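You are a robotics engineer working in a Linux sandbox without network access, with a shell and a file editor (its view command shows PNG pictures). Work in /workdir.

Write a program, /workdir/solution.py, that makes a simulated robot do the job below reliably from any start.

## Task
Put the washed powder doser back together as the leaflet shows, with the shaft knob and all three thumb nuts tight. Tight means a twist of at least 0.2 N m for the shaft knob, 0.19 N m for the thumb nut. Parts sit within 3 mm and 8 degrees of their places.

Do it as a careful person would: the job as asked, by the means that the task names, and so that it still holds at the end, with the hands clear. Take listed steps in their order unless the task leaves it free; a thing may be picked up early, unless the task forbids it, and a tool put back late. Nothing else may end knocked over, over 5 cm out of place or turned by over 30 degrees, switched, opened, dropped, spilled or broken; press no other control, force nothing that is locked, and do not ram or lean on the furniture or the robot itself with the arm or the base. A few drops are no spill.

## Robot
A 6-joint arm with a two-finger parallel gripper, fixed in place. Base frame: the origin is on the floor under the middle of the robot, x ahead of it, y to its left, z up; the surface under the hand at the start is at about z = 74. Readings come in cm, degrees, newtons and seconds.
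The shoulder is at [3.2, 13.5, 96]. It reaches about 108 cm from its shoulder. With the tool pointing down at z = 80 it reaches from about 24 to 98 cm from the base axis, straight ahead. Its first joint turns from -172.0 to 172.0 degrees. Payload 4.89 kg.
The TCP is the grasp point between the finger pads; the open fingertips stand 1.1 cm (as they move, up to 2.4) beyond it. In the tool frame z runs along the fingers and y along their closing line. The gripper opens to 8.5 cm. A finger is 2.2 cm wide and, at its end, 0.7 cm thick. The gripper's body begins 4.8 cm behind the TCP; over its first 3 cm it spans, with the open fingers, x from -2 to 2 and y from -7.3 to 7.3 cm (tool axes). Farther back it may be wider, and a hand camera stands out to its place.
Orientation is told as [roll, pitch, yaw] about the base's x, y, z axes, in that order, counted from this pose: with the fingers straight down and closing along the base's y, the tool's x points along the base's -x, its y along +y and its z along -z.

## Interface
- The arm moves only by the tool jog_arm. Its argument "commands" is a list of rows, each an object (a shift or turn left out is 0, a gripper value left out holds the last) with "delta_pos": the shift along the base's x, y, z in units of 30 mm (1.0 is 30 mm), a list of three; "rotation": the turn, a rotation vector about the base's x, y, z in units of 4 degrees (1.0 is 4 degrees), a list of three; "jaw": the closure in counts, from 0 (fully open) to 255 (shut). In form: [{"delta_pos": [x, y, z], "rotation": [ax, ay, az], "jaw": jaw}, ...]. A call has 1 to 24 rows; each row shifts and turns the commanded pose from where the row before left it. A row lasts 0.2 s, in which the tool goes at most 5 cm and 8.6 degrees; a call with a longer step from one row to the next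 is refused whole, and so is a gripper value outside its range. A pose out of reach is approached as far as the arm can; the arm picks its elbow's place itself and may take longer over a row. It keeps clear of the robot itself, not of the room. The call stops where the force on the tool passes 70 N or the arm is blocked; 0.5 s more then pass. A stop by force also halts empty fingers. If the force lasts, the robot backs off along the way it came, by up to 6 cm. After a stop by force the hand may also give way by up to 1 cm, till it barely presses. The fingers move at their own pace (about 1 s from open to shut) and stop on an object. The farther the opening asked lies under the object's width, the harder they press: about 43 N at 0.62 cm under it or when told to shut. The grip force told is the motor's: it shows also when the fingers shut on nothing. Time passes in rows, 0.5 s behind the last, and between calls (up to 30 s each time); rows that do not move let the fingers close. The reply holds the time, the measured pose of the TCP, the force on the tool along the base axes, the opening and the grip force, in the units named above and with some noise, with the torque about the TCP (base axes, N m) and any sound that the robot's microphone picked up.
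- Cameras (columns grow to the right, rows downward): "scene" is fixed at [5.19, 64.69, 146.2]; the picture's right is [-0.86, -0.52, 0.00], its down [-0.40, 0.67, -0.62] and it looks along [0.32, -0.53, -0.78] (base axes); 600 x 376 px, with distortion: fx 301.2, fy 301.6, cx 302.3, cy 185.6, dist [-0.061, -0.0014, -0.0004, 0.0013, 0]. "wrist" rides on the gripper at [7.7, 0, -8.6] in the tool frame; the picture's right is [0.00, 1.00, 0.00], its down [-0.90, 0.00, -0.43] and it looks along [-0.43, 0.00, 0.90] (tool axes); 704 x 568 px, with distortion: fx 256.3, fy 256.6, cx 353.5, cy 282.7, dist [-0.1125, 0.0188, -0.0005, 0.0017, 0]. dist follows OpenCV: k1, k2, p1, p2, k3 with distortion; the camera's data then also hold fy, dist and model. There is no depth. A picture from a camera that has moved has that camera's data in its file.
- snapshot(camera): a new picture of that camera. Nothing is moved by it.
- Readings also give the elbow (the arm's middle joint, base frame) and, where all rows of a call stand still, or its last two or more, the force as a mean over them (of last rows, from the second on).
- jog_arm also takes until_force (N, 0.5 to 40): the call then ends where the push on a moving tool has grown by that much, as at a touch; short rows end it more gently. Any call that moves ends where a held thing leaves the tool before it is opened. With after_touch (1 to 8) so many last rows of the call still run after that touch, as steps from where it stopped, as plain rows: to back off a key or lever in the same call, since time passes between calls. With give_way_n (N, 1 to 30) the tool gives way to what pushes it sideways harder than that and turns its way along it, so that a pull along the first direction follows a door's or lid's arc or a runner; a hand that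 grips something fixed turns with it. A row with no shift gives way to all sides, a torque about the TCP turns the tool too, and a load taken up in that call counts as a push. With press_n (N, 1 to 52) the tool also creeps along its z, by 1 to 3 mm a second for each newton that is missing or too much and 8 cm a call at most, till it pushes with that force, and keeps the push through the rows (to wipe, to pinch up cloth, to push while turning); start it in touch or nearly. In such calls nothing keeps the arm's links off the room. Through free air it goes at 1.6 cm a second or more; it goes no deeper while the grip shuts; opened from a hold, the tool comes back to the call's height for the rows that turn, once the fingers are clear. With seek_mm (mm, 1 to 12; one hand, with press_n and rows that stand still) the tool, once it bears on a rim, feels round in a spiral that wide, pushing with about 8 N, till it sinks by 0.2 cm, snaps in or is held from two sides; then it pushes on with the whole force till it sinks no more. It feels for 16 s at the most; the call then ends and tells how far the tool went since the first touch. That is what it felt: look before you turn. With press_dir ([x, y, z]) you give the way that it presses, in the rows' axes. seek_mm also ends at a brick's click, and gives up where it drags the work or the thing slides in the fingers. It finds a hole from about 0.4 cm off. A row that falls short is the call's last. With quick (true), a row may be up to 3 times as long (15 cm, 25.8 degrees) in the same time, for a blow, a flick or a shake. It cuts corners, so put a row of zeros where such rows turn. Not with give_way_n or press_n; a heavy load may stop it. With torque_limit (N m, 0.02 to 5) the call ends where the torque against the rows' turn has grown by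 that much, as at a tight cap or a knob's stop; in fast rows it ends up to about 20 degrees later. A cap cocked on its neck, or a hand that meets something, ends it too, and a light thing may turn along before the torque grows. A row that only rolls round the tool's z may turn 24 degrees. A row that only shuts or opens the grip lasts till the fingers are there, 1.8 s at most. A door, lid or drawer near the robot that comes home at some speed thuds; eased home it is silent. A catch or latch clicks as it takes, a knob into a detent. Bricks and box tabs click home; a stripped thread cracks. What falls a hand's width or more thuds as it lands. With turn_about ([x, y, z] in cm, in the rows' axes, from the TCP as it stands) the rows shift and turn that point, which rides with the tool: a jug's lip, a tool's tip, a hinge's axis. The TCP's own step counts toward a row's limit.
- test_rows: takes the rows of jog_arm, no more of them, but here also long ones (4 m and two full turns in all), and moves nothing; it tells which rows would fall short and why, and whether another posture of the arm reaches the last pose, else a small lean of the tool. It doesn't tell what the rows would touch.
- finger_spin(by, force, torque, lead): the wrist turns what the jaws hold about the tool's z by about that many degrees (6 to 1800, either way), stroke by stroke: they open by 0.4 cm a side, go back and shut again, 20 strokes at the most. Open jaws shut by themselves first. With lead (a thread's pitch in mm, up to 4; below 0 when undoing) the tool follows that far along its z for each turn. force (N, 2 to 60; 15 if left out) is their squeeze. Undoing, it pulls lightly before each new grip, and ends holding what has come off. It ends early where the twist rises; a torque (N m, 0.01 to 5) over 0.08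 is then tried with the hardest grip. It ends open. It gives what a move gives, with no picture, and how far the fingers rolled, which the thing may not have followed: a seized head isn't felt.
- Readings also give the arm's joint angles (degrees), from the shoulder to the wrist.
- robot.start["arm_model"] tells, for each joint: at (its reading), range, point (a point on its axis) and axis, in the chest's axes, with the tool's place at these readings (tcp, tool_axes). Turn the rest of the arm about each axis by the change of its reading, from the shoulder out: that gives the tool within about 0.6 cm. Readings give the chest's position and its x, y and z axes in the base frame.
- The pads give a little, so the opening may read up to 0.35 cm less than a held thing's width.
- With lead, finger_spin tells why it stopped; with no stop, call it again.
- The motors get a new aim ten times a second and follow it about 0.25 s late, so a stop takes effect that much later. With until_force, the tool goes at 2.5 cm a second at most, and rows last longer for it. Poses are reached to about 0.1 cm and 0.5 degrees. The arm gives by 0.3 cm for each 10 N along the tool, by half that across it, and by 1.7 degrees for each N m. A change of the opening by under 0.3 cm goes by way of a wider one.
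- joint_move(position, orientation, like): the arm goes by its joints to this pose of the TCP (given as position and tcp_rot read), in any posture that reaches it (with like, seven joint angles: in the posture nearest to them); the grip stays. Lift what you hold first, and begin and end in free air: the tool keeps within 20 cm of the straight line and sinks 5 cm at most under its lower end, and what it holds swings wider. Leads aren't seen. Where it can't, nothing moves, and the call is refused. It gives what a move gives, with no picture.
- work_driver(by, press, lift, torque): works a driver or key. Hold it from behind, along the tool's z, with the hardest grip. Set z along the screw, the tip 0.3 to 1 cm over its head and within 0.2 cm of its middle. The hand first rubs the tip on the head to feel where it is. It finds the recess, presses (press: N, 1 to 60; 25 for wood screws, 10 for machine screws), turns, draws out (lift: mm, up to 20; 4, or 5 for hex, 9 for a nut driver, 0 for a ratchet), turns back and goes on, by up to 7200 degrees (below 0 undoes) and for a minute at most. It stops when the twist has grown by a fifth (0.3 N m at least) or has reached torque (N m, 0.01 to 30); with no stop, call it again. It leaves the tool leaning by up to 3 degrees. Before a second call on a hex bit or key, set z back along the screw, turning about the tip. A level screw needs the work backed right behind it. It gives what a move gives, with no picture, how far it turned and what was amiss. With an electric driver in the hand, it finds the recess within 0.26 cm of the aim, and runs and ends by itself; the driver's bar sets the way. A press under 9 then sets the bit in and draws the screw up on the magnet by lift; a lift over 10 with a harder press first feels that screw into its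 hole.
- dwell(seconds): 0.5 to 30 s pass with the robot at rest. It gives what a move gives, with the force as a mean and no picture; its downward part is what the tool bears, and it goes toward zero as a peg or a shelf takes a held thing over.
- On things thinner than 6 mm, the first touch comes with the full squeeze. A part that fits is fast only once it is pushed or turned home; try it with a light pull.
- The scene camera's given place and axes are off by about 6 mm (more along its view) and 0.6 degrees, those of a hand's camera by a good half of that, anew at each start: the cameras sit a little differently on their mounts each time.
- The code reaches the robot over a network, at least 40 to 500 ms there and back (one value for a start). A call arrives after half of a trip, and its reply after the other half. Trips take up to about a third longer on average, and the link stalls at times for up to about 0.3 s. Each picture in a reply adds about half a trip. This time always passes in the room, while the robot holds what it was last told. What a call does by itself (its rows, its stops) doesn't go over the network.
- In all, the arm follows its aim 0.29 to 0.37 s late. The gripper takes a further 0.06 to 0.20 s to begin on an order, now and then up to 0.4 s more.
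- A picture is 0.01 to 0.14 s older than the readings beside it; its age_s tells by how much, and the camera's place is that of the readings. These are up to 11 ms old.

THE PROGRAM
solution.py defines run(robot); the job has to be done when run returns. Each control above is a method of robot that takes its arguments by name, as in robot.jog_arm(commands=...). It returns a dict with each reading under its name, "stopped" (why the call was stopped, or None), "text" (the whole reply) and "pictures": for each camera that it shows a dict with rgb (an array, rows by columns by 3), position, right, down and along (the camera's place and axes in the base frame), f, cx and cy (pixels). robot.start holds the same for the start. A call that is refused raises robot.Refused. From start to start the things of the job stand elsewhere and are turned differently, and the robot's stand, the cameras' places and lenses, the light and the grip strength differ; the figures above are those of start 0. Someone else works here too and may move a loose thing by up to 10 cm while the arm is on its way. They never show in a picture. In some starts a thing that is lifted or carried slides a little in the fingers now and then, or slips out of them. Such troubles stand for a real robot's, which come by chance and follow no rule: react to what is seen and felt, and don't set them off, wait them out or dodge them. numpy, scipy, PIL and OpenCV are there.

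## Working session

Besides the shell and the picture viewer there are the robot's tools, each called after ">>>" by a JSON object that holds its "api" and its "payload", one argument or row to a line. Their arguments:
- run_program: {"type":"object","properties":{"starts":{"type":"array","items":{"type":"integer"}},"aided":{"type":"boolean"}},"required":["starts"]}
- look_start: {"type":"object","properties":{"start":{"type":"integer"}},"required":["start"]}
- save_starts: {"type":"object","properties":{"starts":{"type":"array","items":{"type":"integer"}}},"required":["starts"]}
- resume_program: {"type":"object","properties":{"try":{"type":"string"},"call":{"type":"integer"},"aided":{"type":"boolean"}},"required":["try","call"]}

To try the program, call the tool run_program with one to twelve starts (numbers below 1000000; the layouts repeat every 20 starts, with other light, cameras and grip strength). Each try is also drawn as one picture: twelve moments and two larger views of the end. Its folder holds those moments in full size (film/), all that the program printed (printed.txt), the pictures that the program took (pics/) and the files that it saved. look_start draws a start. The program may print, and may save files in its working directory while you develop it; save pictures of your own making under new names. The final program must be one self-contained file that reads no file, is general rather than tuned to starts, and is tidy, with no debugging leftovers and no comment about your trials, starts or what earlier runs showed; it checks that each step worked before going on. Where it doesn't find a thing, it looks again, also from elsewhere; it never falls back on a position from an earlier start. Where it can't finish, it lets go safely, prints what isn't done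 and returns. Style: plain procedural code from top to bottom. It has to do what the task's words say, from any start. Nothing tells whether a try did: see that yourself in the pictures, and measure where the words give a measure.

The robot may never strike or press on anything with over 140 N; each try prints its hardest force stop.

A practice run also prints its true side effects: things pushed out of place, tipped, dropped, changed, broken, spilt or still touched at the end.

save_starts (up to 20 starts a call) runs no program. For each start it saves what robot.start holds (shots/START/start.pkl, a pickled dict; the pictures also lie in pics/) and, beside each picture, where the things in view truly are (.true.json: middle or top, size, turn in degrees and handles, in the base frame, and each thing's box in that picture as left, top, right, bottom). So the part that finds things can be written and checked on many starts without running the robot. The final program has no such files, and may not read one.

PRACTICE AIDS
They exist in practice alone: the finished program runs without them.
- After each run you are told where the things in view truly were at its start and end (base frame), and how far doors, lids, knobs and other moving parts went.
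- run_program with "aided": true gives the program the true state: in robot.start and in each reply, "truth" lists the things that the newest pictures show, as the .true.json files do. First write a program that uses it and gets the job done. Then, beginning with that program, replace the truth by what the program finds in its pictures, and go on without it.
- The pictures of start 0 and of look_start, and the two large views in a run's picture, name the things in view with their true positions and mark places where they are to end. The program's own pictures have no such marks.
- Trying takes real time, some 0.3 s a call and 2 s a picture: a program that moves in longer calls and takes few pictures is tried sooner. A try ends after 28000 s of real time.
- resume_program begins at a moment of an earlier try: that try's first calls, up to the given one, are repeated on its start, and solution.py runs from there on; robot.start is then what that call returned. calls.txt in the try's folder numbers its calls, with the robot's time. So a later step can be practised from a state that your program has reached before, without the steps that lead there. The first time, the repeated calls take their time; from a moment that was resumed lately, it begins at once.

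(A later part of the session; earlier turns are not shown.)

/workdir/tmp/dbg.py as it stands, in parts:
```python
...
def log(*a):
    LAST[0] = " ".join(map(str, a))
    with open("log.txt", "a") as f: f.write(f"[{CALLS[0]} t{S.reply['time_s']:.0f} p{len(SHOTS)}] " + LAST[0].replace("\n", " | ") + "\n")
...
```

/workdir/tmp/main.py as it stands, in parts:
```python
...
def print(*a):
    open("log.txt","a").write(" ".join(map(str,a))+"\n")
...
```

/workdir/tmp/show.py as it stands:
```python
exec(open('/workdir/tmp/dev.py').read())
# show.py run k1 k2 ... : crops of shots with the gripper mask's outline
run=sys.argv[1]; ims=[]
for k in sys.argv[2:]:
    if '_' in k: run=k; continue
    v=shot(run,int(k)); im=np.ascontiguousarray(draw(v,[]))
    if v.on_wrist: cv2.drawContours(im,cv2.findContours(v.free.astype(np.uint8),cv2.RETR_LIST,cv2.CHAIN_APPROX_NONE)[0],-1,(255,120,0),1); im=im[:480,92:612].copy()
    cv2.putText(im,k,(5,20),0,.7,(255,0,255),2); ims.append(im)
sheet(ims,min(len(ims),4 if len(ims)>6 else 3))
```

```bash
cd /workdir && grep -v -e steady -e CHECKP runs/012_start1/log.txt | cut -c1-170 | awk '{$2="";print}' | tail -n +3 | grep -v -e ' down ' -e lifted -e "roll None"
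```

```text
[29  p14] take wiper [ 59.8 -50. 75. ] rating 1.18 grip [0. 0. 2.66] 180 0
[36  p17] remeasure wiper [-0.03 0.11 0.18] [ 4.8 0.2 -0.9] 0.8 330
[38  p18] remeasure wiper [ 0.01 0. -0.01] [ 1. 0.6 -0.3] 0.84 440
[42  p18] shut 2.23 34.1 [ 0.12 -0.05 0.06] [0.5 0. 1.7]
[43  p19] grip [-0.08 0.03 0.08] [-0.1 -0.3 0.2]
[44  p19] put wiper 0.46 [ 61.43 -23.34 84.3 ]
[46  p20] in hand [-0.07 -0.031 0.09 ] [-0. -0.86 -0.54] 0.8 70 w 2.23
[48  p20] lowered True [ 0.04 -0.05 0.27] [-1.5 0.6 0.1] [0.05, 0.04, -0.02]
[50  p21] pushed True [ 0.02 -0.06 0.15] [-0.7 0.2 0.3] [0.0, 0.0, 0.01]
[54  p23] seated [ 0.07 -0.01 0.1 ] [0. 0. 0.] 0.84 110
[54  p23] take nut [47.8 0.8 74. ] rating 1.2 grip [ 0. -0. 2.85] -15 0
[57  p24] remeasure nut [0.02 0.01 0. ] [ 0. 0. -0.] 0.83 29
[59  p25] remeasure nut [-0.01 -0.01 0. ] [ 0. 0. -0.] 0.84 58
[63  p25] shut 2.46 33.7 [-0.03 -0. 0.02] [ 0.1 0.6 -0.6]
[64  p26] remeasure nut [-0.02 -0.01 0. ] [ 0. 0. -0.] 1.0 17
[64  p26] grip [-0.05 0.04 0.02] [ 0.2 -0. 0.1]
[65  p26] put nut 0.47 [ 63.58 -21.19 85.5 ]
[68  p27] in hand [ 0.046 -0.002 -0.065] [ 0. -0.5 -0. ] 1.0 16 w 2.46
[70  p27] lowered True [0.02 0.03 1.08] [ 3.3 -1.5 -1.1] [0.01, -0.06, 0.01]
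[72  p28] back None [0.03 0.05 1.09] 153 [2.12, -2.09, 0.01] [-0.06, -0.05, -0.03] 2.46
[74  p28] pull stopped in row 4: the force on the tool changed by as much a [0.06 0.04 0.95] -147 [-0.5 -1.2 -0.4] [-0.03, -0.03, -0.04] 2.46
[102  p28] roll stopped in row 5: the torque grew by the amount asked; the c [ 0.06 -0.03 0.22] 112 [0. 0.1 0.3] [-0.02, 0.0, -0.03] 2.37
[104  p29] more None [ 0.06 -0.02 0.22] 109 [0.04, 0.03, -0.03] [-0.04, 0.01, 0.03] 2.37
[105  p29] more None [ 0.06 -0.02 0.22] 106 [-0.26, 0.32, -0.09] [0.03, -0.01, 0.02] 2.37
[106  p29] more None [ 0.05 -0.02 0.22] 103 [-0.12, 0.01, -0.38] [-0.03, 0.02, 0.03] 2.37
[107  p29] more None [ 0.05 -0.02 0.22] 100 [-0.05, 0.0, -0.12] [-0.03, -0.01, 0.0] 2.37
[108  p29] more None [ 0.05 -0.02 0.22] 97 [-0.05, -0.01, -0.2] [0.05, -0.01, 0.35] 2.39
[109  p29] undo None [ 0.05 -0.04 0.22] 98 [-1.93, 2.38, 0.54] [-0.02, -0.03, -0.14] 2.39
[110  p29] undo None [ 0.04 -0.05 0.22] 100 [-0.54, -0.27, -0.15] [-0.01, 0.0, -0.25] 2.39
[111  p29] undo None [ 0.04 -0.05 0.22] 103 [0.18, -0.09, -0.05] [0.02, 0.0, -0.01] 2.39
[112  p29] undo None [ 0.05 -0.05 0.22] 105 [0.19, -0.15, 0.08] [0.02, 0.0, -0.01] 2.39
[113  p29] undo None [ 0.05 -0.05 0.22] 107 [-0.02, 0.08, 0.2] [0.01, 0.0, -0.03] 2.39
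[114  p29] undo None [ 0.05 -0.05 0.22] 109 [0.12, 0.1, 0.12] [-0.01, 0.03, -0.02] 2.39
[115  p29] undo None [ 0.05 -0.05 0.22] 110 [0.44, 0.13, -0.09] [-0.02, -0.01, 0.03] 2.39
[116  p29] undo None [ 0.06 -0.05 0.22] 112 [0.61, -0.03, -0.09] [-0.01, 0.01, -0.02] 2.39
[117  p29] undo None [ 0.06 -0.05 0.22] 114 [-2.41, -1.39, 0.15] [-0.02, -0.01, 0.0] 2.39
[118  p29] undo None [ 0.06 -0.05 0.23] 117 [-2.74, -1.59, -0.01] [-0.01, -0.05, -0.02] 2.39
[119  p29] again stopped in row 11: the torque grew by the amount asked; the [ 0.04 -0.03 0.22] 98 [-0.5 -0.6 -0.8] [-0.02, -0.03, -0.08] 2.39
[123  p31] seated [0.03 0.01 0.15] [ 0. 0. -0.] 0.93 29
[123  p31] take bridge [ 41.6 -13.6 74. ] rating 1.16 grip [0. 1.72 2.63] 0 0
[126  p32] remeasure bridge [ 0.02 -0.01 0. ] [ 0. 0. -0.1] 0.99 145
[128  p33] remeasure bridge [0.01 0. 0. ] [0. 0. 0.] 0.92 272
[132  p33] shut 0.97 33.8 [0.11 0.04 0.06] [-0.6 0.4 0.6]
[133  p34] remeasure bridge [0.07 0.02 0. ] [0. 0. 1.] 0.72 94
[133  p34] grip [0.06 0.05 0.04] [-0.1 0.2 -0.8]
[134  p34] put bridge 0.46 [ 62.74 -34.48 85.2 ]
[136  p35] in hand [ 0.036 -0.014 0.014] [ 0. -0.37 0.05] 0.65 93 w 0.97
[138  p35] lowered True [0.06 0.03 0. ] [ 1.2 0. -2.4] [0.03, 0.0, -0.01]
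[142  p37] seated [0.02 0.05 0.02] [ 0. 0. -0.08] 0.61 139
[142  p37] take nut [78.3 10.7 74. ] rating 1.2 grip [0. 0. 2.85] 0 0
[145  p38] remeasure nut [ 0.02 -0. 0. ] [ 0. 0. -0.] 0.76 29
[147  p39] remeasure nut [-0. 0. 0.] [ 0. 0. -0.] 0.83 58
[151  p39] shut 2.48 34.0 [ 0.01 0.04 -0.02] [-0.2 0.6 -0.3]
[152  p40] remeasure nut [-0.06 0.06 0. ] [ 0. 0. -0.] 1.0 17
[152  p40] grip [ 0. 0.04 -0.03] [-0.1 0. -0. ]
[153  p40] put nut 0.41 [ 69.81 -27.41 86.2 ]
[155  p41] in hand [-0.023 0.01 0.014] [ 0. -0.09 0. ] 1.0 17 w 2.48
[157  p41] lowered True [ 0.1 -0.01 0.79] [ 0.6 -0.9 -0.4] [-0.01, -0.03, 0.01]
[159  p42] back None [ 0.1 -0.01 0.79] 154 [-0.2, -0.1, 1.76] [0.03, 0.04, -0.02] 2.48
[161  p42] pull stopped in row 4: the force on the tool changed by as much a [ 0.09 -0.01 0.66] -146 [-0.1 0.1 -0.8] [-0.04, -0.05, -0.02] 2.48
[185  p42] roll stopped in row 22: the torque grew by the amount asked; the [ 0.04 -0.02 0.07] -131 [ 0. -0.3 -0.7] [-0.06, -0.04, -0.03] 2.41
[188  p43] more None [0.02 0.02 0.07] -3 [0.37, 0.22, 2.31] [0.13, -0.13, 0.14] 2.47
[189  p43] more None [ 0.06 -0.01 0.07] -6 [-0.57, 1.96, 3.27] [0.09, -0.08, 0.1] 2.47
[190  p43] more None [ 0.06 -0.01 0.06] -9 [0.2, 0.21, 2.7] [-0.02, 0.05, 0.11] 2.47
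[191  p43] more None [0.05 0.01 0.05] -12 [-0.13, 0.02, 0.69] [0.02, 0.01, 0.14] 2.47
[192  p43] more None [0.03 0.03 0.05] -15 [1.85, 2.3, -0.12] [0.11, -0.03, -0.01] 2.43
[193  p43] more None [ 0.07 -0.02 0.05] -18 [-0.39, 2.26, 0.38] [-0.05, 0.02, -0.14] 2.43
[194  p43] more None [ 0.06 -0.01 0.05] -21 [1.87, 2.65, 0.13] [0.0, 0.02, 0.09] 2.41
[195  p43] more None [ 0.05 -0. 0.05] -23 [1.98, 2.73, 0.04] [0.13, -0.03, 0.16] 2.41
[199  p45] seated [-0.02 0.01 0.03] [ 0. 0. -0.] 0.86 29
[199  p45] take nut [79.7 -6.6 74. ] rating 1.19 grip [0. 0. 2.85] 0 0
[201  p46] remeasure nut [0.02 0. 0. ] [ 0. 0. -0.] 0.79 29
[203  p47] remeasure nut [0.01 0. 0. ] [ 0. 0. -0.] 0.83 58
[207  p47] shut 2.48 33.6 [0.01 0.04 0.05] [ 0.3 -1. -0.4]
[208  p48] remeasure nut [-0.01 0.04 0. ] [ 0. 0. -0.] 1.0 17
[208  p48] grip [-0.03 0.04 0.03] [ 0.1 -0.1 0.1]
[209  p48] put nut 0.47 [ 55.67 -41.55 86.2 ]
[211  p49] in hand [-0.034 0.029 0.068] [-0. -0.02 0. ] 0.94 18 w 2.48
[213  p49] lowered True [ 0.07 -0. 0.76] [0.1 0. 0.3] [-0.01, 0.0, 0.01]
[215  p50] back None [ 0.07 -0. 0.76] 157 [2.54, 1.69, 2.4] [-0.01, 0.02, 0.02] 2.48
[217  p50] pull stopped in row 3: the force on the tool changed by as much a [0.1 0.01 0.66] -143 [-0.3 0.4 -1. ] [0.0, -0.03, -0.02] 2.48
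[241  p50] roll stopped in row 23: the torque grew by the amount asked; the [0.03 0.04 0.02] -152 [0.43, 1.97, 0.28] [-0.02, 0.13, -0.11] 2.32
[244  p51] more None [0.01 0.11 0.04] -3 [-0.62, 2.44, 0.49] [0.02, 0.05, 0.01] 2.41
[245  p51] more None [0.03 0.1 0.04] -6 [0.17, -0.04, -0.02] [0.0, 0.04, 0.04] 2.4
[246  p51] more None [0.03 0.1 0.04] -9 [-0.31, 0.18, 0.09] [0.12, -0.09, 0.08] 2.4
[247  p51] more None [0.06 0.12 0.03] -12 [-0.18, 0.27, 0.3] [-0.1, 0.08, 0.06] 2.34
[248  p51] more None [0.06 0.12 0.03] -15 [0.12, 0.13, -0.23] [0.06, -0.1, 0.13] 2.34
[249  p51] more None [0.06 0.12 0.03] -18 [0.07, 0.15, 0.02] [-0.05, 0.06, 0.15] 2.41
[250  p51] more None [0.07 0.13 0.03] -21 [-0.01, -0.37, 0.16] [-0.05, -0.04, 0.18] 2.41
[251  p51] more None [0.07 0.13 0.02] -23 [2.58, 1.11, 0.03] [0.02, -0.18, 0.22] 2.41
[252  p51] more None [0.06 0.15 0.02] -26 [2.5, 1.15, 0.12] [-0.03, -0.13, 0.26] 2.41
[253  p51] more None [0.08 0.16 0.02] -30 [0.65, -0.32, -0.08] [0.06, 0.06, 0.24] 2.48
[254  p51] more None [0.07 0.17 0.02] -32 [2.67, 1.2, -0.13] [-0.05, -0.19, 0.27] 2.47
[255  p51] more None [0.09 0.17 0.01] -35 [3.1, 0.98, -0.24] [-0.03, -0.14, 0.25] 2.47
[256  p51] more None [0.1 0.14 0.01] -39 [2.76, 1.22, 0.17] [0.01, -0.24, 0.17] 2.47
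[257  p51] more None [0.09 0.13 0.01] -42 [3.0, 0.56, -0.23] [0.04, -0.09, 0.16] 2.47
[258  p51] more None [0.1 0.11 0.01] -45 [3.28, 0.7, -0.06] [-0.04, -0.12, 0.15] 2.47
[259  p51] more None [0.1 0.09 0.01] -48 [3.24, 0.1, -0.01] [-0.02, -0.11, 0.11] 2.47
[260  p51] more None [0.09 0.02 0. ] -51 [2.69, 1.01, 0.14] [0.01, -0.07, 0.1] 2.47
[261  p51] more None [ 0.08 -0.03 -0.02] -54 [2.94, 0.67, -0.26] [-0.01, 0.04, -0.02] 2.42
[262  p51] more None [ 0.08 0.04 -0.01] -57 [3.31, 0.53, -0.04] [0.02, -0.21, -0.06] 2.41
[263  p51] more None [ 0.08 0.02 -0.01] -60 [0.6, 0.08, 0.13] [-0.06, -0.12, 0.08] 2.37
[264  p51] more None [ 0.09 0.06 -0.01] -62 [3.39, -1.9, 0.08] [-0.14, -0.16, 0.19] 2.39
[265  p51] more None [ 0.11 0.09 -0.02] -65 [2.9, 0.9, 0.14] [-0.13, -0.19, 0.31] 2.44
[269  p53] seated [-0. -0.01 -0. ] [ 0. 0. -0.] 0.93 29
[269  p53] take hopper [ 33.6 -54.4 74.6] rating 1.25 grip [ 4.23 1.13 11.22] -75 0
[272  p54] remeasure hopper [-0. 0. -0.02] [0. 0. 0.] 1.0 129
[274  p55] remeasure hopper [-0.01 0.01 0.03] [0. 0. 0.] 0.98 219
[278  p55] shut 0.37 30.4 [0.02 0.02 0.08] [ 0.4 -0.7 0.9]
[279  p56] remeasure hopper [-0.03 0.12 0.03] [0. 0. 0.] 1.0 61
[279  p56] grip [ 0.05 -0.08 0.06] [0. 0.1 0.3]
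[280  p56] put hopper 0.5 [ 62.74 -34.48 83.3 ]
[282  p57] in hand [-0.026 -0.038 0.067] [-0. -0.07 -0.01] 0.91 61 w 0.37
[284  p57] lowered True [-0.01 0.09 0.11] [-0.4 -0.5 0.3] [-0.01, -0.02, 0.0]
[288  p59] seated [-0.04 0.08 0.11] [ 0. 0. -0.] 0.72 102
[288  p59] take screen [ 25. -67.7 74. ] rating 1.25 grip [-0. -0. 3.73] -90 0
[291  p60] remeasure screen [-0.01 -0. 0. ] [ 0. 0. -0.] 1.0 62
[293  p61] remeasure screen [ 0. -0. 0.] [ 0. 0. -0.] 1.0 112
[297  p61] shut 1.34 33.5 [-0.06 -0.06 -0.02] [-0.3 0.9 0.3]
[298  p62] remeasure screen [-0.14 0. 0. ] [ 0. 0. -0.] 0.95 41
[298  p62] grip [ 0.04 -0.03 -0.01] [0.2 0.1 0.2]
[299  p62] put screen 0.5 [ 62.74 -34.48 90.7 ]
[301  p63] in hand [ 0.087 0.012 -0.081] [-0. -0.77 0.04] 0.85 40 w 1.34
[303  p63] lowered True [ 0.01 -0.07 -0.02] [-0.2 -0.2 -0.2] [0.02, 0.02, 0.01]
[307  p65] seated [-0.25 0.08 -0.21] [0. 0. 0.] 0.3 56
[307  p65] take lid [ 10.6 -49. 74. ] rating 1.25 grip [-0. -0. 3.76] -105 0
[310  p66] remeasure lid [-0.03 0.01 0. ] [ 0. 0. -0.] 1.0 67
[312  p67] remeasure lid [ 0.02 -0. 0. ] [ 0. 0. -0.] 1.0 120
[316  p67] shut 2.14 33.8 [-0.03 -0.01 0.04] [ 0.2 -0.6 0.3]
[317  p68] remeasure lid [-0.08 0.02 0. ] [ 0. 0. -0.] 0.98 44
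[317  p68] grip [0.04 0. 0.05] [-0.1 0. -0.1]
[318  p68] put lid 0.5 [ 62.74 -34.48 93.9 ]
[320  p69] in hand [ 0.022 0.002 -0.014] [-0. -0.03 0. ] 0.95 44 w 2.14
[322  p69] lowered True [-0.04 -0.01 0.1 ] [-0.7 0.5 1.1] [0.0, 0.02, -0.02]
[326  p71] seated [-0.07 0.02 0.06] [ 0. 0. -0.] 1.0 57
```

View /workdir/runs/012_start1/film.png

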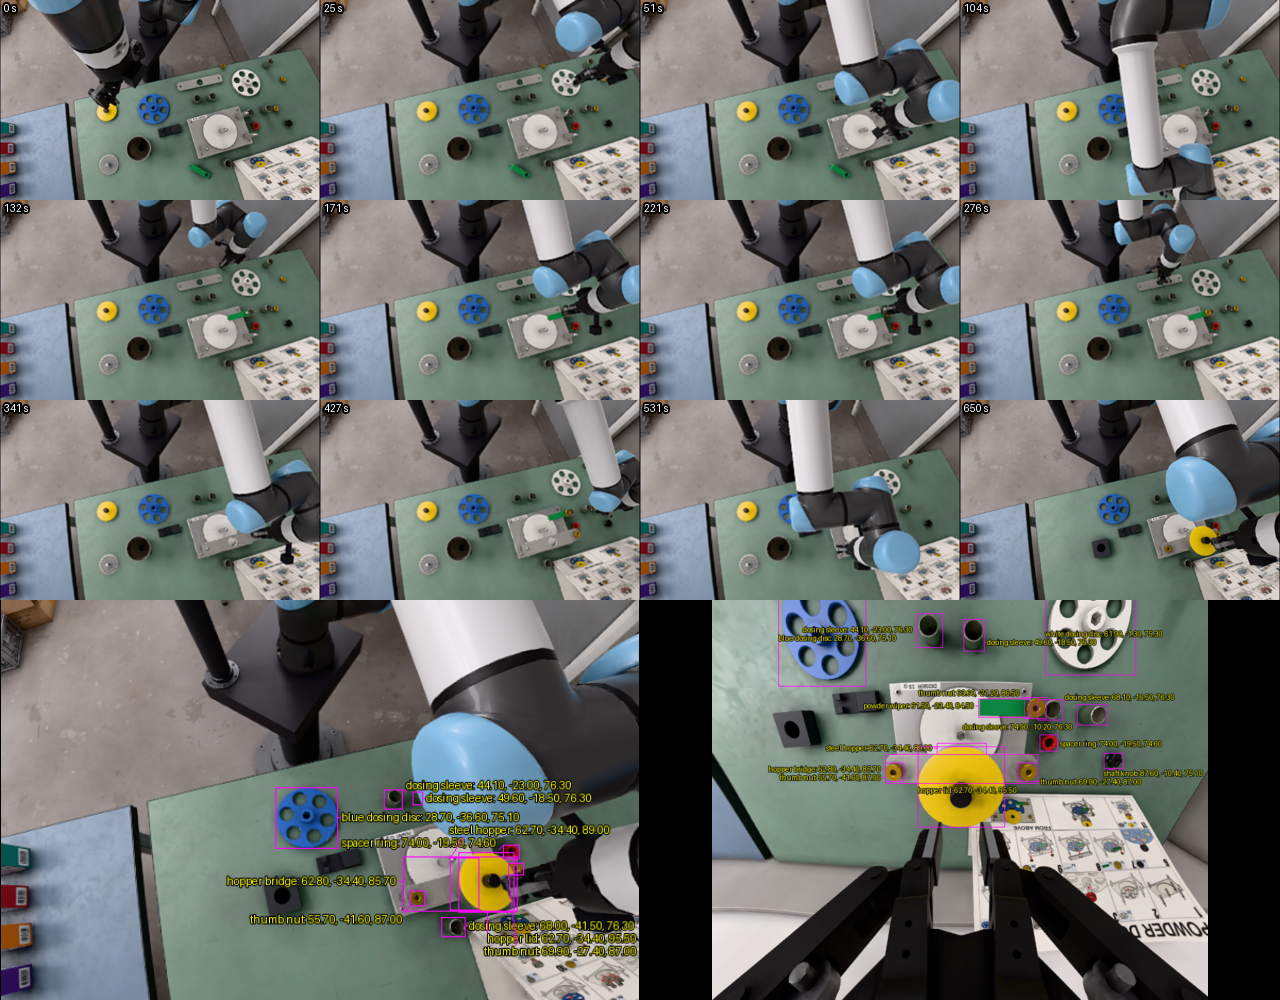

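```bash
cd /workdir && python3 - <<'P'
import re
for s in (1,4,9,13,15):
    print('START',s); cur=''
    for l in open(f'runs/012_start{s}/log.txt'):
        w=l.split()
        if w[3] in('take','HITCH','EXC','seek','pushed','lowered','seated','shut') or w[3:5]==['in','hand']:
            if cur: print('   ',cur); cur=''
            if s!=1 and w[3] in('take','HITCH','EXC','seek','pushed','lowered','seated','in'): print(' '.join(w[2:])[:78 if w[3]!='lowered' else 45])
            elif w[3]=='shut': print('     shut',w[4],w[5])
        if w[3] in('roll','more','undo','again'):
            m=re.search(r'\] (-?\d+) \[[^\]]*\] \[([^\]]*)\] ([\d.]+) ?(.*)',l)
            t=m.group(2).split(',')[2].strip()
            cur+=f" {w[3][0]}{'!' if 'stopped' in l else ''}{m.group(1)}:{t}/{m.group(3)[1:]}{m.group(4)}" if not(w[3]=='roll' and 'None' in l) else f' r{m.group(3)[1:]}'
P
```

```text
START 1
     shut 2.23 34.1
     shut 2.46 33.7
     r.46 r.37 r.46 r.48 r.5 r.38 r.42 r!112:-0.03/.37 m109:0.03/.37 m106:0.02/.37 m103:0.03/.37 m100:0.0/.37 m97:0.35/.39 u98:-0.14/.39 u100:-0.25/.39 u103:-0.01/.39 u105:-0.01/.39 u107:-0.03/.39 u109:-0.02/.39 u110:0.03/.39 u112:-0.02/.39 u114:0.0/.39 u117:-0.02/.39 a!98:-0.08/.39
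     shut 0.97 33.8
     shut 2.48 34.0
     r.48 r.4 r.48 r.47 r.38 r.4 r!-131:-0.03/.41 m-3:0.14/.47 m-6:0.1/.47 m-9:0.11/.47 m-12:0.14/.47 m-15:-0.01/.43 m-18:-0.14/.43 m-21:0.09/.41 m-23:0.16/.41
     shut 2.48 33.6
     r.48 r.48 r.5 r.39 r.42 r.48 r!-152:-0.11/.32 m-3:0.01/.41 m-6:0.04/.4 m-9:0.08/.4 m-12:0.06/.34 m-15:0.13/.34 m-18:0.15/.41 m-21:0.18/.41 m-23:0.22/.41 m-26:0.26/.41 m-30:0.24/.48 m-32:0.27/.47 m-35:0.25/.47 m-39:0.17/.47 m-42:0.16/.47 m-45:0.15/.47 m-48:0.11/.47 m-51:0.1/.47 m-54:-0.02/.42 m-57:-0.06/.41 m-60:0.08/.37 m-62:0.19/.39 m-65:0.31/.44
     shut 0.37 30.4
     shut 1.34 33.5
     shut 2.14 33.8
START 4
p14] take wiper [ 31.6 -19.6 75. ] rating 1.1 grip [0.17 0. 2.84] 0 12
     shut 2.24 31.5
p20] in hand [-0.046 -0.054 0.121] [-0. 0.11 0.39] 0.74 68 w 2.24
p20] lowered True [-0.02 0.05 0.3 ] [-3.6 -3.
p21] pushed True [-0. -0.02 0.18] [-0.4 -0.1 2.2] [0.04, 0.02, -0.01]
p23] seated [-0.01 0.02 -0.31] [0. 0. 0.12] 0.86 110
p23] take nut [34.2 24.6 74. ] rating 1.19 grip [0. 0. 2.85] 15 0
     shut 2.43 31.4
p27] in hand [ 0.038 0.004 -0.062] [-0. -0.33 0. ] 1.0 16 w 2.43
p27] lowered True [-0.04 0. 1.03] [0.6 0. 1.1
     r.4 r.4 r.46 r.47 r.48 r.41 r.41 r!146:0.01/.41 m144:0.01/.41 m141:-0.02/.41 m138:-0.02/.41 m135:0.02/.41 m132:0.22/.34 m129:0.43/.38 u131:-0.13/.38 u132:-0.24/.36 u135:-0.03/.36 u137:-0.02/.36 u138:-0.03/.36 u141:-0.03/.36 u143:0.0/.36 u145:-0.02/.36 u147:-0.06/.36 u149:-0.02/.36 a!131:-0.16/.4
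p31] seated [-0.02 0.02 0.12] [ 0. 0. -0.] 0.93 29
p31] take bridge [36.1 14.6 74. ] rating 1.21 grip [ 0. -1.72 2.63] 0 0
     shut 0.92 31.9
p35] in hand [ 0.033 0.017 -0.027] [ 0. -0.66 0.11] 0.58 92 w 0.92
p35] lowered True [-0.1 -0.01 -0. ] [ 0.3 0.1
p37] seated [-0.03 -0.08 0.04] [ 0. 0. -0.18] 0.79 138
p37] take nut [51.6 34.3 74. ] rating 1.19 grip [0. 0. 2.85] 30 0
     shut 2.42 32.5
p41] in hand [ 0.008 0.008 -0.022] [ 0. -0.11 0. ] 1.0 16 w 2.42
p41] lowered True [-0.05 0. 0.76] [-0.1 0.4 1
     r.42 r.5 r.4 r.42 r.5 r.48 r!-144:-0.17/.37 m-3:0.12/.41 m-6:0.05/.35 m-9:0.21/.35 m-11:0.11/.35 m-15:0.23/.42 m-17:0.24/.42 m-20:0.3/.42 m-23:0.28/.41
p45] seated [-0.01 0.05 0. ] [ 0. 0. -0.] 0.86 29
p45] take nut [59.4 33.8 74. ] rating 1.2 grip [0. 0. 2.85] 15 0
     shut 2.38 31.5
p49] in hand [ 0.057 -0.037 0.129] [-0. 0.17 0. ] 1.0 15 w 2.38
p49] lowered True [ 0.01 -0.04 0.9 ] [ 0.8 -0
     r.37 r.46 r.41 r.48 r.49 r.47 r!-138:-0.14/.34 m-3:0.12/.44 m-6:0.12/.44 m-8:0.19/.44 m-11:0.19/.44 m-14:0.24/.44 m-17:0.27/.49 m-20:0.19/.49 m-23:0.25/.49 m-26:0.23/.49 m-29:0.13/.49 m-33:0.05/.49 m-36:-0.02/.49 m-39:0.06/.44 m-42:-0.15/.41 m-44:0.13/.37 m-47:0.22/.39 m-50:0.31/.39 m-53:0.24/.46 m-56:0.21/.49 m-60:0.18/.49 m-62:0.2/.49 m-65:0.16/.49
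p53] seated [-0.01 0.02 -0. ] [0. 0. 0.] 0.86 29
p53] take hopper [78.2 1. 74. ] rating 1.25 grip [-1.13 -4.23 11.22] -15 0
     shut 0.44 29.2
p57] in hand [0.04 0.029 0.076] [ 0. 0.28 -0.01] 0.71 60 w 0.44
p57] lowered True [-0. -0.48 2.93] [ 0.3 -1. 
p58] pushed True [ 0.12 -0.53 2.94] [ 1.1 -0.1 0.9] [0.01, -0.14, -0.05]
p58] seek [ 0.16 -0.3 0.06] [0.5 0.8 0.9] time_s: 613.3 | position: [58.98, 10
p60] seated [-0.02 -0.07 0.13] [ 0. 0. -0.] 0.67 91
p60] take screen [ 61.6 -35.8 74. ] rating 1.25 grip [ 0. -0. 3.73] -45 0
     shut 1.38 31.4
p64] in hand [0.072 0.011 0.042] [ 0. -0.46 -0.02] 0.74 39 w 1.38
p64] lowered True [ 0.05 -0.12 0. ] [-0.1 0.8
p66] seated [ 0.32 0. -0.23] [0. 0. 0.] 0.28 51
p66] take lid [ 33.6 -33.1 74. ] rating 1.25 grip [ 0. -0. 3.76] -75 0
     shut 2.16 32.0
p70] in hand [ 0.012 -0.004 0.003] [-0. 0.22 -0. ] 1.0 41 w 2.16
p70] lowered True [ 0.06 -0.05 0.13] [ 0.7 -0
p72] seated [ 0.11 -0.07 0.05] [ 0. 0. -0.] 1.0 55
START 9
p14] take wiper [ 30.5 -46.6 75.6] rating 1.19 grip [0. 0. 2.66] 0 0
     shut 2.21 20.9
p20] in hand [-0.046 -0.064 0.022] [ 0. -0.74 -0.08] 0.86 67 w 2.21
p20] lowered True [0.08 0. 0.09] [-0.7 0.2 -0
p22] seated [-0.03 -0.01 -0.08] [ 0. 0. -0.05] 0.84 110
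p22] take nut [ 42.9 -11.6 74. ] rating 1.18 grip [0. 0. 2.85] 0 0
     shut 2.5 20.4
p26] in hand [ 0.048 0.012 -0.054] [ 0. -0.44 0. ] 1.0 17 w 2.5
p26] lowered True [0.06 0.06 1. ] [-1.4 0.1 -
     r.39 r.41 r.42 r.46 r.48 r.41 r.42 r!137:-0.14/.47 m135:0.08/.47 m132:0.09/.47 m129:0.09/.47 m126:0.02/.44 m123:-0.01/.4 m120:0.17/.4 m117:0.28/.4 m114:0.26/.44 u116:0.05/.38 u118:-0.08/.38 u119:-0.2/.36 u122:-0.22/.37 u124:-0.04/.37 u126:-0.01/.37 u128:-0.05/.37 u130:0.01/.37 u132:0.01/.37 u134:-0.01/.37 a!118:-0.1/.37
p30] seated [0.02 0.02 0.15] [ 0. 0. -0.] 0.93 29
p30] take bridge [ 39.1 -19. 74. ] rating 1.21 grip [ 0. -1.72 2.63] 180 0
     shut 0.96 20.9
p34] in hand [-0.027 -0.055 0.189] [-0. 1.25 0.54] 0.64 86 w 0.96
p34] lowered True [-0.07 0. -0.01] [ 0.4 -0.2
p36] seated [-0.08 -0. 0.09] [ 0. 0. -0.23] 0.67 130
p36] take nut [56.7 12.6 74. ] rating 1.2 grip [0. 0. 2.85] 0 0
     shut 2.49 21.1
p40] in hand [ 0.037 0. -0.053] [-0. -0.21 0. ] 1.0 17 w 2.49
p40] lowered True [0.04 0.01 0.77] [ 1.1 -0.2
     r.37 r.38 r.38 r.42 r.38 r.38 r!-110:-0.03/.46 m-1:0.14/.46 m-5:0.13/.46 m-8:0.13/.47 m-11:0.15/.47 m-14:0.08/.47 m-17:0.13/.47 m-20:0.11/.47 m-23:0.08/.47
p44] seated [-0.01 0.03 0.05] [ 0. 0. -0.] 0.83 29
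p44] take nut [ 69.2 -20.8 74. ] rating 1.2 grip [ 0. -0. 2.85] -30 0
     shut 2.36 21.0
p48] in hand [-0.001 -0.003 0.009] [-0. -0.16 -0. ] 1.0 16 w 2.36
p48] lowered True [0.06 0.1 0.76] [3.6 1.4 0.
     r.36 r.48 r.34 r.4 r.47 r.48 r!-144:-0.12/.36 m-3:0.17/.36 m-6:0.12/.4 m-8:0.18/.4 m-11:0.16/.4 m-15:0.19/.43 m-18:0.16/.43 m-21:0.05/.46 m-23:0.14/.46 m-26:0.14/.46 m-30:0.09/.46 m-33:0.13/.46 m-36:-0.02/.46 m-39:0.04/.46 m-42:0.0/.46 m-45:-0.04/.4 m-48:0.12/.4 m-50:0.23/.4 m-53:0.18/.45 m-56:0.21/.49 m-59:0.16/.49 m-62:0.12/.49 m-65:0.12/.49
p52] seated [-0. 0.02 0.03] [ 0. 0. -0.] 0.9 29
p52] take hopper [ 38.1 -54.8 74. ] rating 1.25 grip [-4.23 -1.13 11.22] -75 0
     shut 0.41 17.9
p56] in hand [0.033 0.034 0.087] [ 0. 0.21 -0. ] 0.62 60 w 0.41
p56] lowered True [-0.02 -0.05 0.18] [-0.2 -0
p58] seated [-0. -0.05 0.15] [ 0. 0. -0.] 0.59 94
p58] take screen [ 13.8 -66. 74. ] rating 1.24 grip [-0. -0. 3.73] -90 0
     shut 0.02 16.9
p62] in hand [0.082 0.088 0.052] [ 0. -0.37 0. ] 0.16 36 w 0.02
p62] lowered False [-0.01 -0.02 -0.56] [0.2 0
p64] seated [-0.04 0.37 -0.35] [0. 0. 0.] 0.27 54
p64] take lid [ 13.2 -45.2 74. ] rating 1.24 grip [-0. -0. 3.76] -105 0
     shut 2.23 20.5
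p68] in hand [ 0.023 -0.001 -0.033] [0. 0.11 0.01] 1.0 43 w 2.23
p68] lowered True [-0.01 0.01 0.07] [ 0.4 -0.
p70] seated [-0.08 -0.01 0.08] [ 0. 0. -0.] 1.0 56
START 13
p14] take wiper [ 43.2 -32.8 75.7] rating 1.17 grip [0. 0. 2.66] 180 0
     shut 2.23 39.2
p20] in hand [ 0.024 -0.032 0.237] [ 0. 0.86 -0.11] 0.86 66 w 2.19
p20] lowered True [0.04 0.04 0.43] [-1. 1.5 0
p21] pushed True [0.06 0.01 0.3 ] [-2.7 1. 1.5] [0.1, 0.01, 0.09]
p21] seek [-0.24 0.16 0.2 ] [-0.1 -0.4 1.6] time_s: 148.5 | position: [61.25, 
p23] seated [0.06 0.07 0.08] [ 0. 0. -0.16] 0.86 110
p23] take nut [75.7 1.2 74. ] rating 1.2 grip [ 0. -0. 2.85] -15 0
     shut 2.42 38.7
p27] in hand [ 0.053 0.022 -0.068] [ 0. -0.32 -0. ] 1.0 16 w 2.42
p27] lowered True [ 0.05 -0.02 1. ] [0.8 0.7 
     r.39 r.41 r.39 r.48 r.47 r.44 r!-152:-0.03/.38 m-2:0.08/.39 m-5:0.26/.37 m-8:0.47/.43 u-7:-0.06/.43 u-5:-0.17/.37 u-3:-0.27/.37 u-1:-0.01/.37 u1:-0.02/.37 u3:-0.03/.37 u5:0.0/.37 u7:0.0/.37 u9:-0.02/.37 u11:-0.02/.37 a!-4:-0.16/.37
p31] seated [ 0.01 -0.01 0.14] [ 0. 0. -0.] 0.97 29
p31] take bridge [ 43.2 -10.4 74. ] rating 1.17 grip [0. 1.72 2.63] 180 0
     shut 0.91 38.9
p35] in hand [ 0.049 0.022 -0.048] [ 0. -1.06 0.1 ] 0.61 88 w 0.91
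p35] lowered True [ 0.02 -0.01 -0.01] [ 0. 0.
p37] seated [-0.01 -0.07 -0.04] [ 0. 0. -0.14] 0.73 138
p37] take nut [78. 16.3 74. ] rating 1.19 grip [0. 0. 2.85] 0 0
     shut 2.5 38.9
p41] in hand [-0.002 0. -0.013] [-0. -0.32 -0. ] 1.0 18 w 2.5
p41] lowered True [ 0.08 -0.02 0.8 ] [ 1. 0.5
     r.37 r.42 r.45 r.5 r.48 r.41 r.45 r!141:-0.05/.45 m139:0.25/.45 m136:0.19/.45 m133:0.28/.45 m130:0.24/.47 m127:0.19/.47 m124:0.2/.47 m121:0.21/.47 m118:0.12/.47
p45] seated [ 0.01 -0.02 0.03] [ 0. 0. -0.] 0.93 29
p45] HITCH 'NoneType' object is not subscriptable
p45] take hopper [ 38.8 -56.2 74.6] rating 1.25 grip [-4.23 -1.13 11.22] -75 0
     shut 0.41 35.0
p49] in hand [-0.005 0.012 0.031] [-0. -0.01 -0. ] 0.63 60 w 0.41
p49] lowered True [-0. -0.05 0.13] [0. 0.4 0.
p51] seated [-0.01 -0.12 0.11] [ 0. 0. -0.] 0.66 94
p51] take screen [ 48.6 -47.6 74. ] rating 1.25 grip [ 0. -0. 3.73] -60 0
     shut 1.35 38.4
p55] in hand [ 0.055 -0.005 -0.002] [ 0. -1.31 0.03] 0.81 38 w 1.35
p55] lowered True [ 0. 0. -0.02] [ 0.7 -0.8 0
p57] seated [-0.1 0.01 -0.23] [0. 0. 0.] 0.33 55
p57] take lid [ 20.3 -48.2 74. ] rating 1.25 grip [-0. -0. 3.76] -90 0
     shut 2.18 38.6
p61] in hand [ 0.005 -0.001 0.003] [ 0. -0.17 -0. ] 1.0 42 w 2.18
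p61] lowered True [ 0.04 -0.01 0.1 ] [-0.1 -0
p63] seated [ 0.04 -0.07 0.07] [ 0. 0. -0.] 1.0 56
START 15
p14] take wiper [ 38.5 -47.5 75.6] rating 1.09 grip [2. 0. 2.66] 0 0
     shut 2.23 28.0
p20] in hand [-0.078 0.015 0.229] [-0. -1.46 0.1 ] 0.76 76 w 2.23
p20] lowered True [-0.01 0.02 0.27] [-2.7 -0.
p21] pushed False [-0.01 -0.05 -0.22] [-5.6 -1.5 9.7] [0.25, -0.1, 0.13]
p23] seated [-0.03 -0.03 -0.38] [0. 0. 0.14] 0.89 110
p23] take nut [63.4 12. 74. ] rating 1.2 grip [0. 0. 2.85] 0 0
     shut 2.4 27.5
p27] in hand [ 0.05 0.014 -0.055] [-0. -0.34 0. ] 1.0 16 w 2.4
p27] lowered True [-0.05 -0.01 0.98] [-0.2 0.
     r.4 r.47 r.38 r.43 r.49 r.46 r!-128:0.0/.37 m-3:0.04/.49 m-5:0.06/.49 m-8:0.01/.49 m-12:-0.01/.49 m-14:0.0/.49 m-17:0.04/.49 m-21:-0.01/.49 m-23:0.01/.49 u-21:-0.02/.49 u-19:-0.03/.49 u-17:-0.02/.49 u-15:-0.03/.49 u-13:-0.03/.49 u-11:-0.02/.49 u-9:-0.02/.49 u-7:0.0/.49 u-5:-0.06/.49 u-4:-0.04/.49 a-63:0.13/.49
p31] seated [-0.04 -0.02 0.12] [ 0. 0. -0.] 0.86 29
p31] take bridge [ 45.5 -22.4 74. ] rating 1.18 grip [0. 1.72 2.63] 0 0
     shut 0.97 27.3
p35] in hand [ 0.029 -0.014 0.009] [-0. -0.48 -0.06] 0.4 87 w 0.97
p35] lowered True [-0.04 -0.06 -0.02] [-0.2 1
p37] seated [0.03 0. 0.12] [0. 0. 0.07] 0.74 132
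p37] take nut [72.5 15.8 74. ] rating 1.19 grip [0. 0. 2.85] 15 0
     shut 2.43 27.5
p41] in hand [-0.011 0.002 0.009] [ 0. -0.17 0. ] 1.0 17 w 2.43
p41] lowered True [-0.03 -0.08 0.77] [ 0.3 -0
     r.37 r.47 r.4 r.43 r.45 r.46 r!-136:-0.13/.34 m-2:0.06/.44 m-5:0.17/.44 m-8:0.15/.44 m-11:0.16/.44 m-14:0.25/.5 m-17:0.18/.5 m-20:0.18/.5 m-23:0.05/.5
p45] seated [0.01 0.01 0.02] [ 0. 0. -0.] 0.9 29
p45] take nut [88.5 13.2 74. ] rating 1.19 grip [ 0. -0. 2.85] -15 0
     shut 2.47 27.7
p49] in hand [-0.038 0.025 0.057] [-0. 0.27 -0. ] 0.99 16 w 2.47
p49] lowered True [-0.08 0.01 0.73] [0.2 0.9 
     r.47 r.4 r.38 r.5 r.46 r.37 r!-127:-0.19/.38 m-1:0.13/.49 m-4:0.08/.49 m-7:0.08/.49 m-10:0.09/.49 m-13:0.01/.46 m-16:-0.02/.38 m-19:0.1/.38 m-22:0.17/.36 m-25:0.24/.41 m-28:0.25/.41 m-30:0.28/.41 m-34:0.25/.44 m-37:0.3/.44 m-40:0.27/.47 m-42:0.19/.47 m-46:0.17/.47 m-49:0.13/.47 m-52:0.13/.47 m-55:0.09/.47 m-58:0.1/.43 m-61:-0.03/.43 m-64:0.14/.4
p53] seated [ 0.01 -0. 0.03] [0. 0. 0.] 0.86 29
p53] take hopper [ 48.8 -50.6 74. ] rating 1.24 grip [-3.79 -2.19 11.22] -60 0
     shut 0.4 25.0
p57] in hand [ 0.059 -0.017 -0.014] [0. 0.22 0.01] 0.7 61 w 0.4
p57] lowered True [ 0.04 -0.07 -0.03] [0.6 0.
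p59] seated [-0.02 -0.02 0.12] [ 0. 0. -0.] 0.72 93
p59] take screen [ 21. -73.8 74. ] rating 1.25 grip [-0. -0. 3.73] -90 0
     shut 1.41 27.5
p63] in hand [ 0.077 0.015 -0.027] [-0. -1.21 0.04] 0.85 39 w 1.41
p63] lowered True [ 0.09 -0.13 -0.01] [-0.2 -
p65] seated [-0.19 0.16 -0.32] [0. 0. 0.] 0.18 57
p65] take lid [ 8.7 -50.4 74. ] rating 1.25 grip [-0. -0. 3.76] -105 0
     shut 2.16 27.7
p69] in hand [0.021 0.011 0.027] [ 0. -0.25 0. ] 1.0 42 w 2.16
p69] lowered True [-0.04 0.01 0.1 ] [ 1.4 -0.
p71] seated [-0.01 0.03 0.07] [ 0. 0. -0.] 1.0 57
```

```bash
cd /workdir && grep -A12 "take screen" runs/012_start9/log.txt | cut -c1-130; grep -A6 "put hopper" runs/012_start4/log.txt | cut -c1-130; n=$(grep "put hopper" runs/012_start4/log.txt | sed 's/\[//;s/ .*//'); for k in 1 3 4; do grep "^$((n+k)) " runs/012_start4/trace.txt | sed 's/| elbow.*chest axes[^|]*//' | cut -c1-330; done; grep -h steady runs/012_start*/log.txt | python3 -c "
import sys,re,numpy as np
a=np.array([[float(x) for x in re.search(r'steady \[(.*)\]',l).group(1).split()] for l in sys.stdin]); print(len(a),a.std(0).round(3),np.abs(a).max(0), (np.abs(a[:,:3]).max(1)>0.3).sum())"; OMP_NUM_THREADS=1 python3 tmp/show.py 012_start9 60 61 62 012_start4 57 58 60
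```

```text
[291 t632 p58] take screen [ 13.8 -66.   74. ] rating 1.24 grip [-0.   -0.    3.73] -90 0
[292 t637 p58] steady [-0.1   0.02 -0.22 -0.    0.2   0.21] 5
[294 t639 p59] remeasure screen [0.02 0.01 0.  ] [ 0.  0. -0.] 1.0 62
[295 t641 p59] steady [ 0.07  0.   -0.04 -0.1   0.2   0.21] 5
[296 t641 p60] remeasure screen [ 0. -0.  0.] [ 0.  0. -0.] 0.58 110
[297 t643 p60] steady [ 0.07 -0.02 -0.07 -0.    0.2   0.21] 5
[298 t644 p60] down False [ 0.07  0.   -0.06] [0.  0.2 0.1]
[300 t647 p60] shut 0.02 16.9 [ 0.07 -0.02 -0.05] [0.  0.4 0.2]
[301 t647 p61] remeasure screen [ 0.01 -0.18  0.  ] [ 0.  0. -0.] 0.04 36
[301 t647 p61] grip [ 0.03 -0.02 -0.04] [-0.1  0.2  0.2]
[302 t649 p61] lifted 0.02 [ 0.2 -0.1 -0.3] [-0.01, 0.01, -0.01]
[302 t649 p61] put screen 0.5 [ 52.14 -38.08  90.7 ]
[303 t654 p61] steady [ 0.33 -0.09 -0.09 -0.27  0.14 -0.19] 5
[285 t597 p56] put hopper 0.5 [58.84 14.97 83.3 ]
[286 t601 p56] steady [-0.12  0.47 -0.1  -0.03 -0.22  0.08] 5
[287 t601 p57] in hand [0.04  0.029 0.076] [ 0.    0.28 -0.01] 0.71 60 w 0.44
[288 t602 p57] steady [-0.01 -0.12  0.02  0.07  0.18  0.08] 1
[289 t604 p57] lowered True [-0.   -0.48  2.93] [ 0.3 -1.   0.5] [-0.01, -0.02, -0.04]
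[291 t606 p58] pushed True [ 0.12 -0.53  2.94] [ 1.1 -0.1  0.9] [0.01, -0.14, -0.05]
[292 t613 p58] seek [ 0.16 -0.3   0.06] [0.5 0.8 0.9] time_s: 613.3 | position: [58.98, 10.28, 94.58] | tcp_rot: [1.5, 1.0, 0.7] |
286 jog_arm 14 {} time_s: 600.7 | position: [58.7, 11.05, 98.92] | tcp_rot: [0.0, -0.3, 0.2] | ft_force: [0.3, 0.4, -1.5] | mean force: [0.03, -0.14, -2.46] | wrist_torque: [-0.06, 0.0, 0.05] | width: 0.44 | finger_force: 28.9 | joint angles: [-2.6, 7.8, 0.0, 104.7, 112.9, 90.0, -2.8] 
288 jog_arm 3 {} time_s: 602.2 | position: [58.81, 10.46, 98.14] | tcp_rot: [0.1, 0.1, 0.2] | ft_force: [-0.3, -0.2, -1.4] | mean force: [0.27, 0.06, -1.59] | wrist_torque: [-0.08, -0.01, 0.01] | width: 0.44 | finger_force: 29.7 | joint angles: [-3.3, 8.5, 0.0, 105.1, 113.4, 89.9, -3.4] 
289 jog_arm 14 {'until_force': 8} time_s: 604.0 | position: [58.82, 10.1, 97.45] | tcp_rot: [0.4, -0.1, 0.2] | ft_force: [0.3, -1.0, 0.5] | wrist_torque: [-0.01, -0.02, -0.04] | width: 0.44 | finger_force: 29.4 | joint angles: [-3.8, 8.6, 0.0, 106.1, 114.8, 89.6, -4.0] | stopped in row 6: the force on the tool changed by as much
421 [0.093 0.082 0.09  0.127 0.126 0.202] [0.45 0.47 0.42 0.52 0.45 2.17] 8
```

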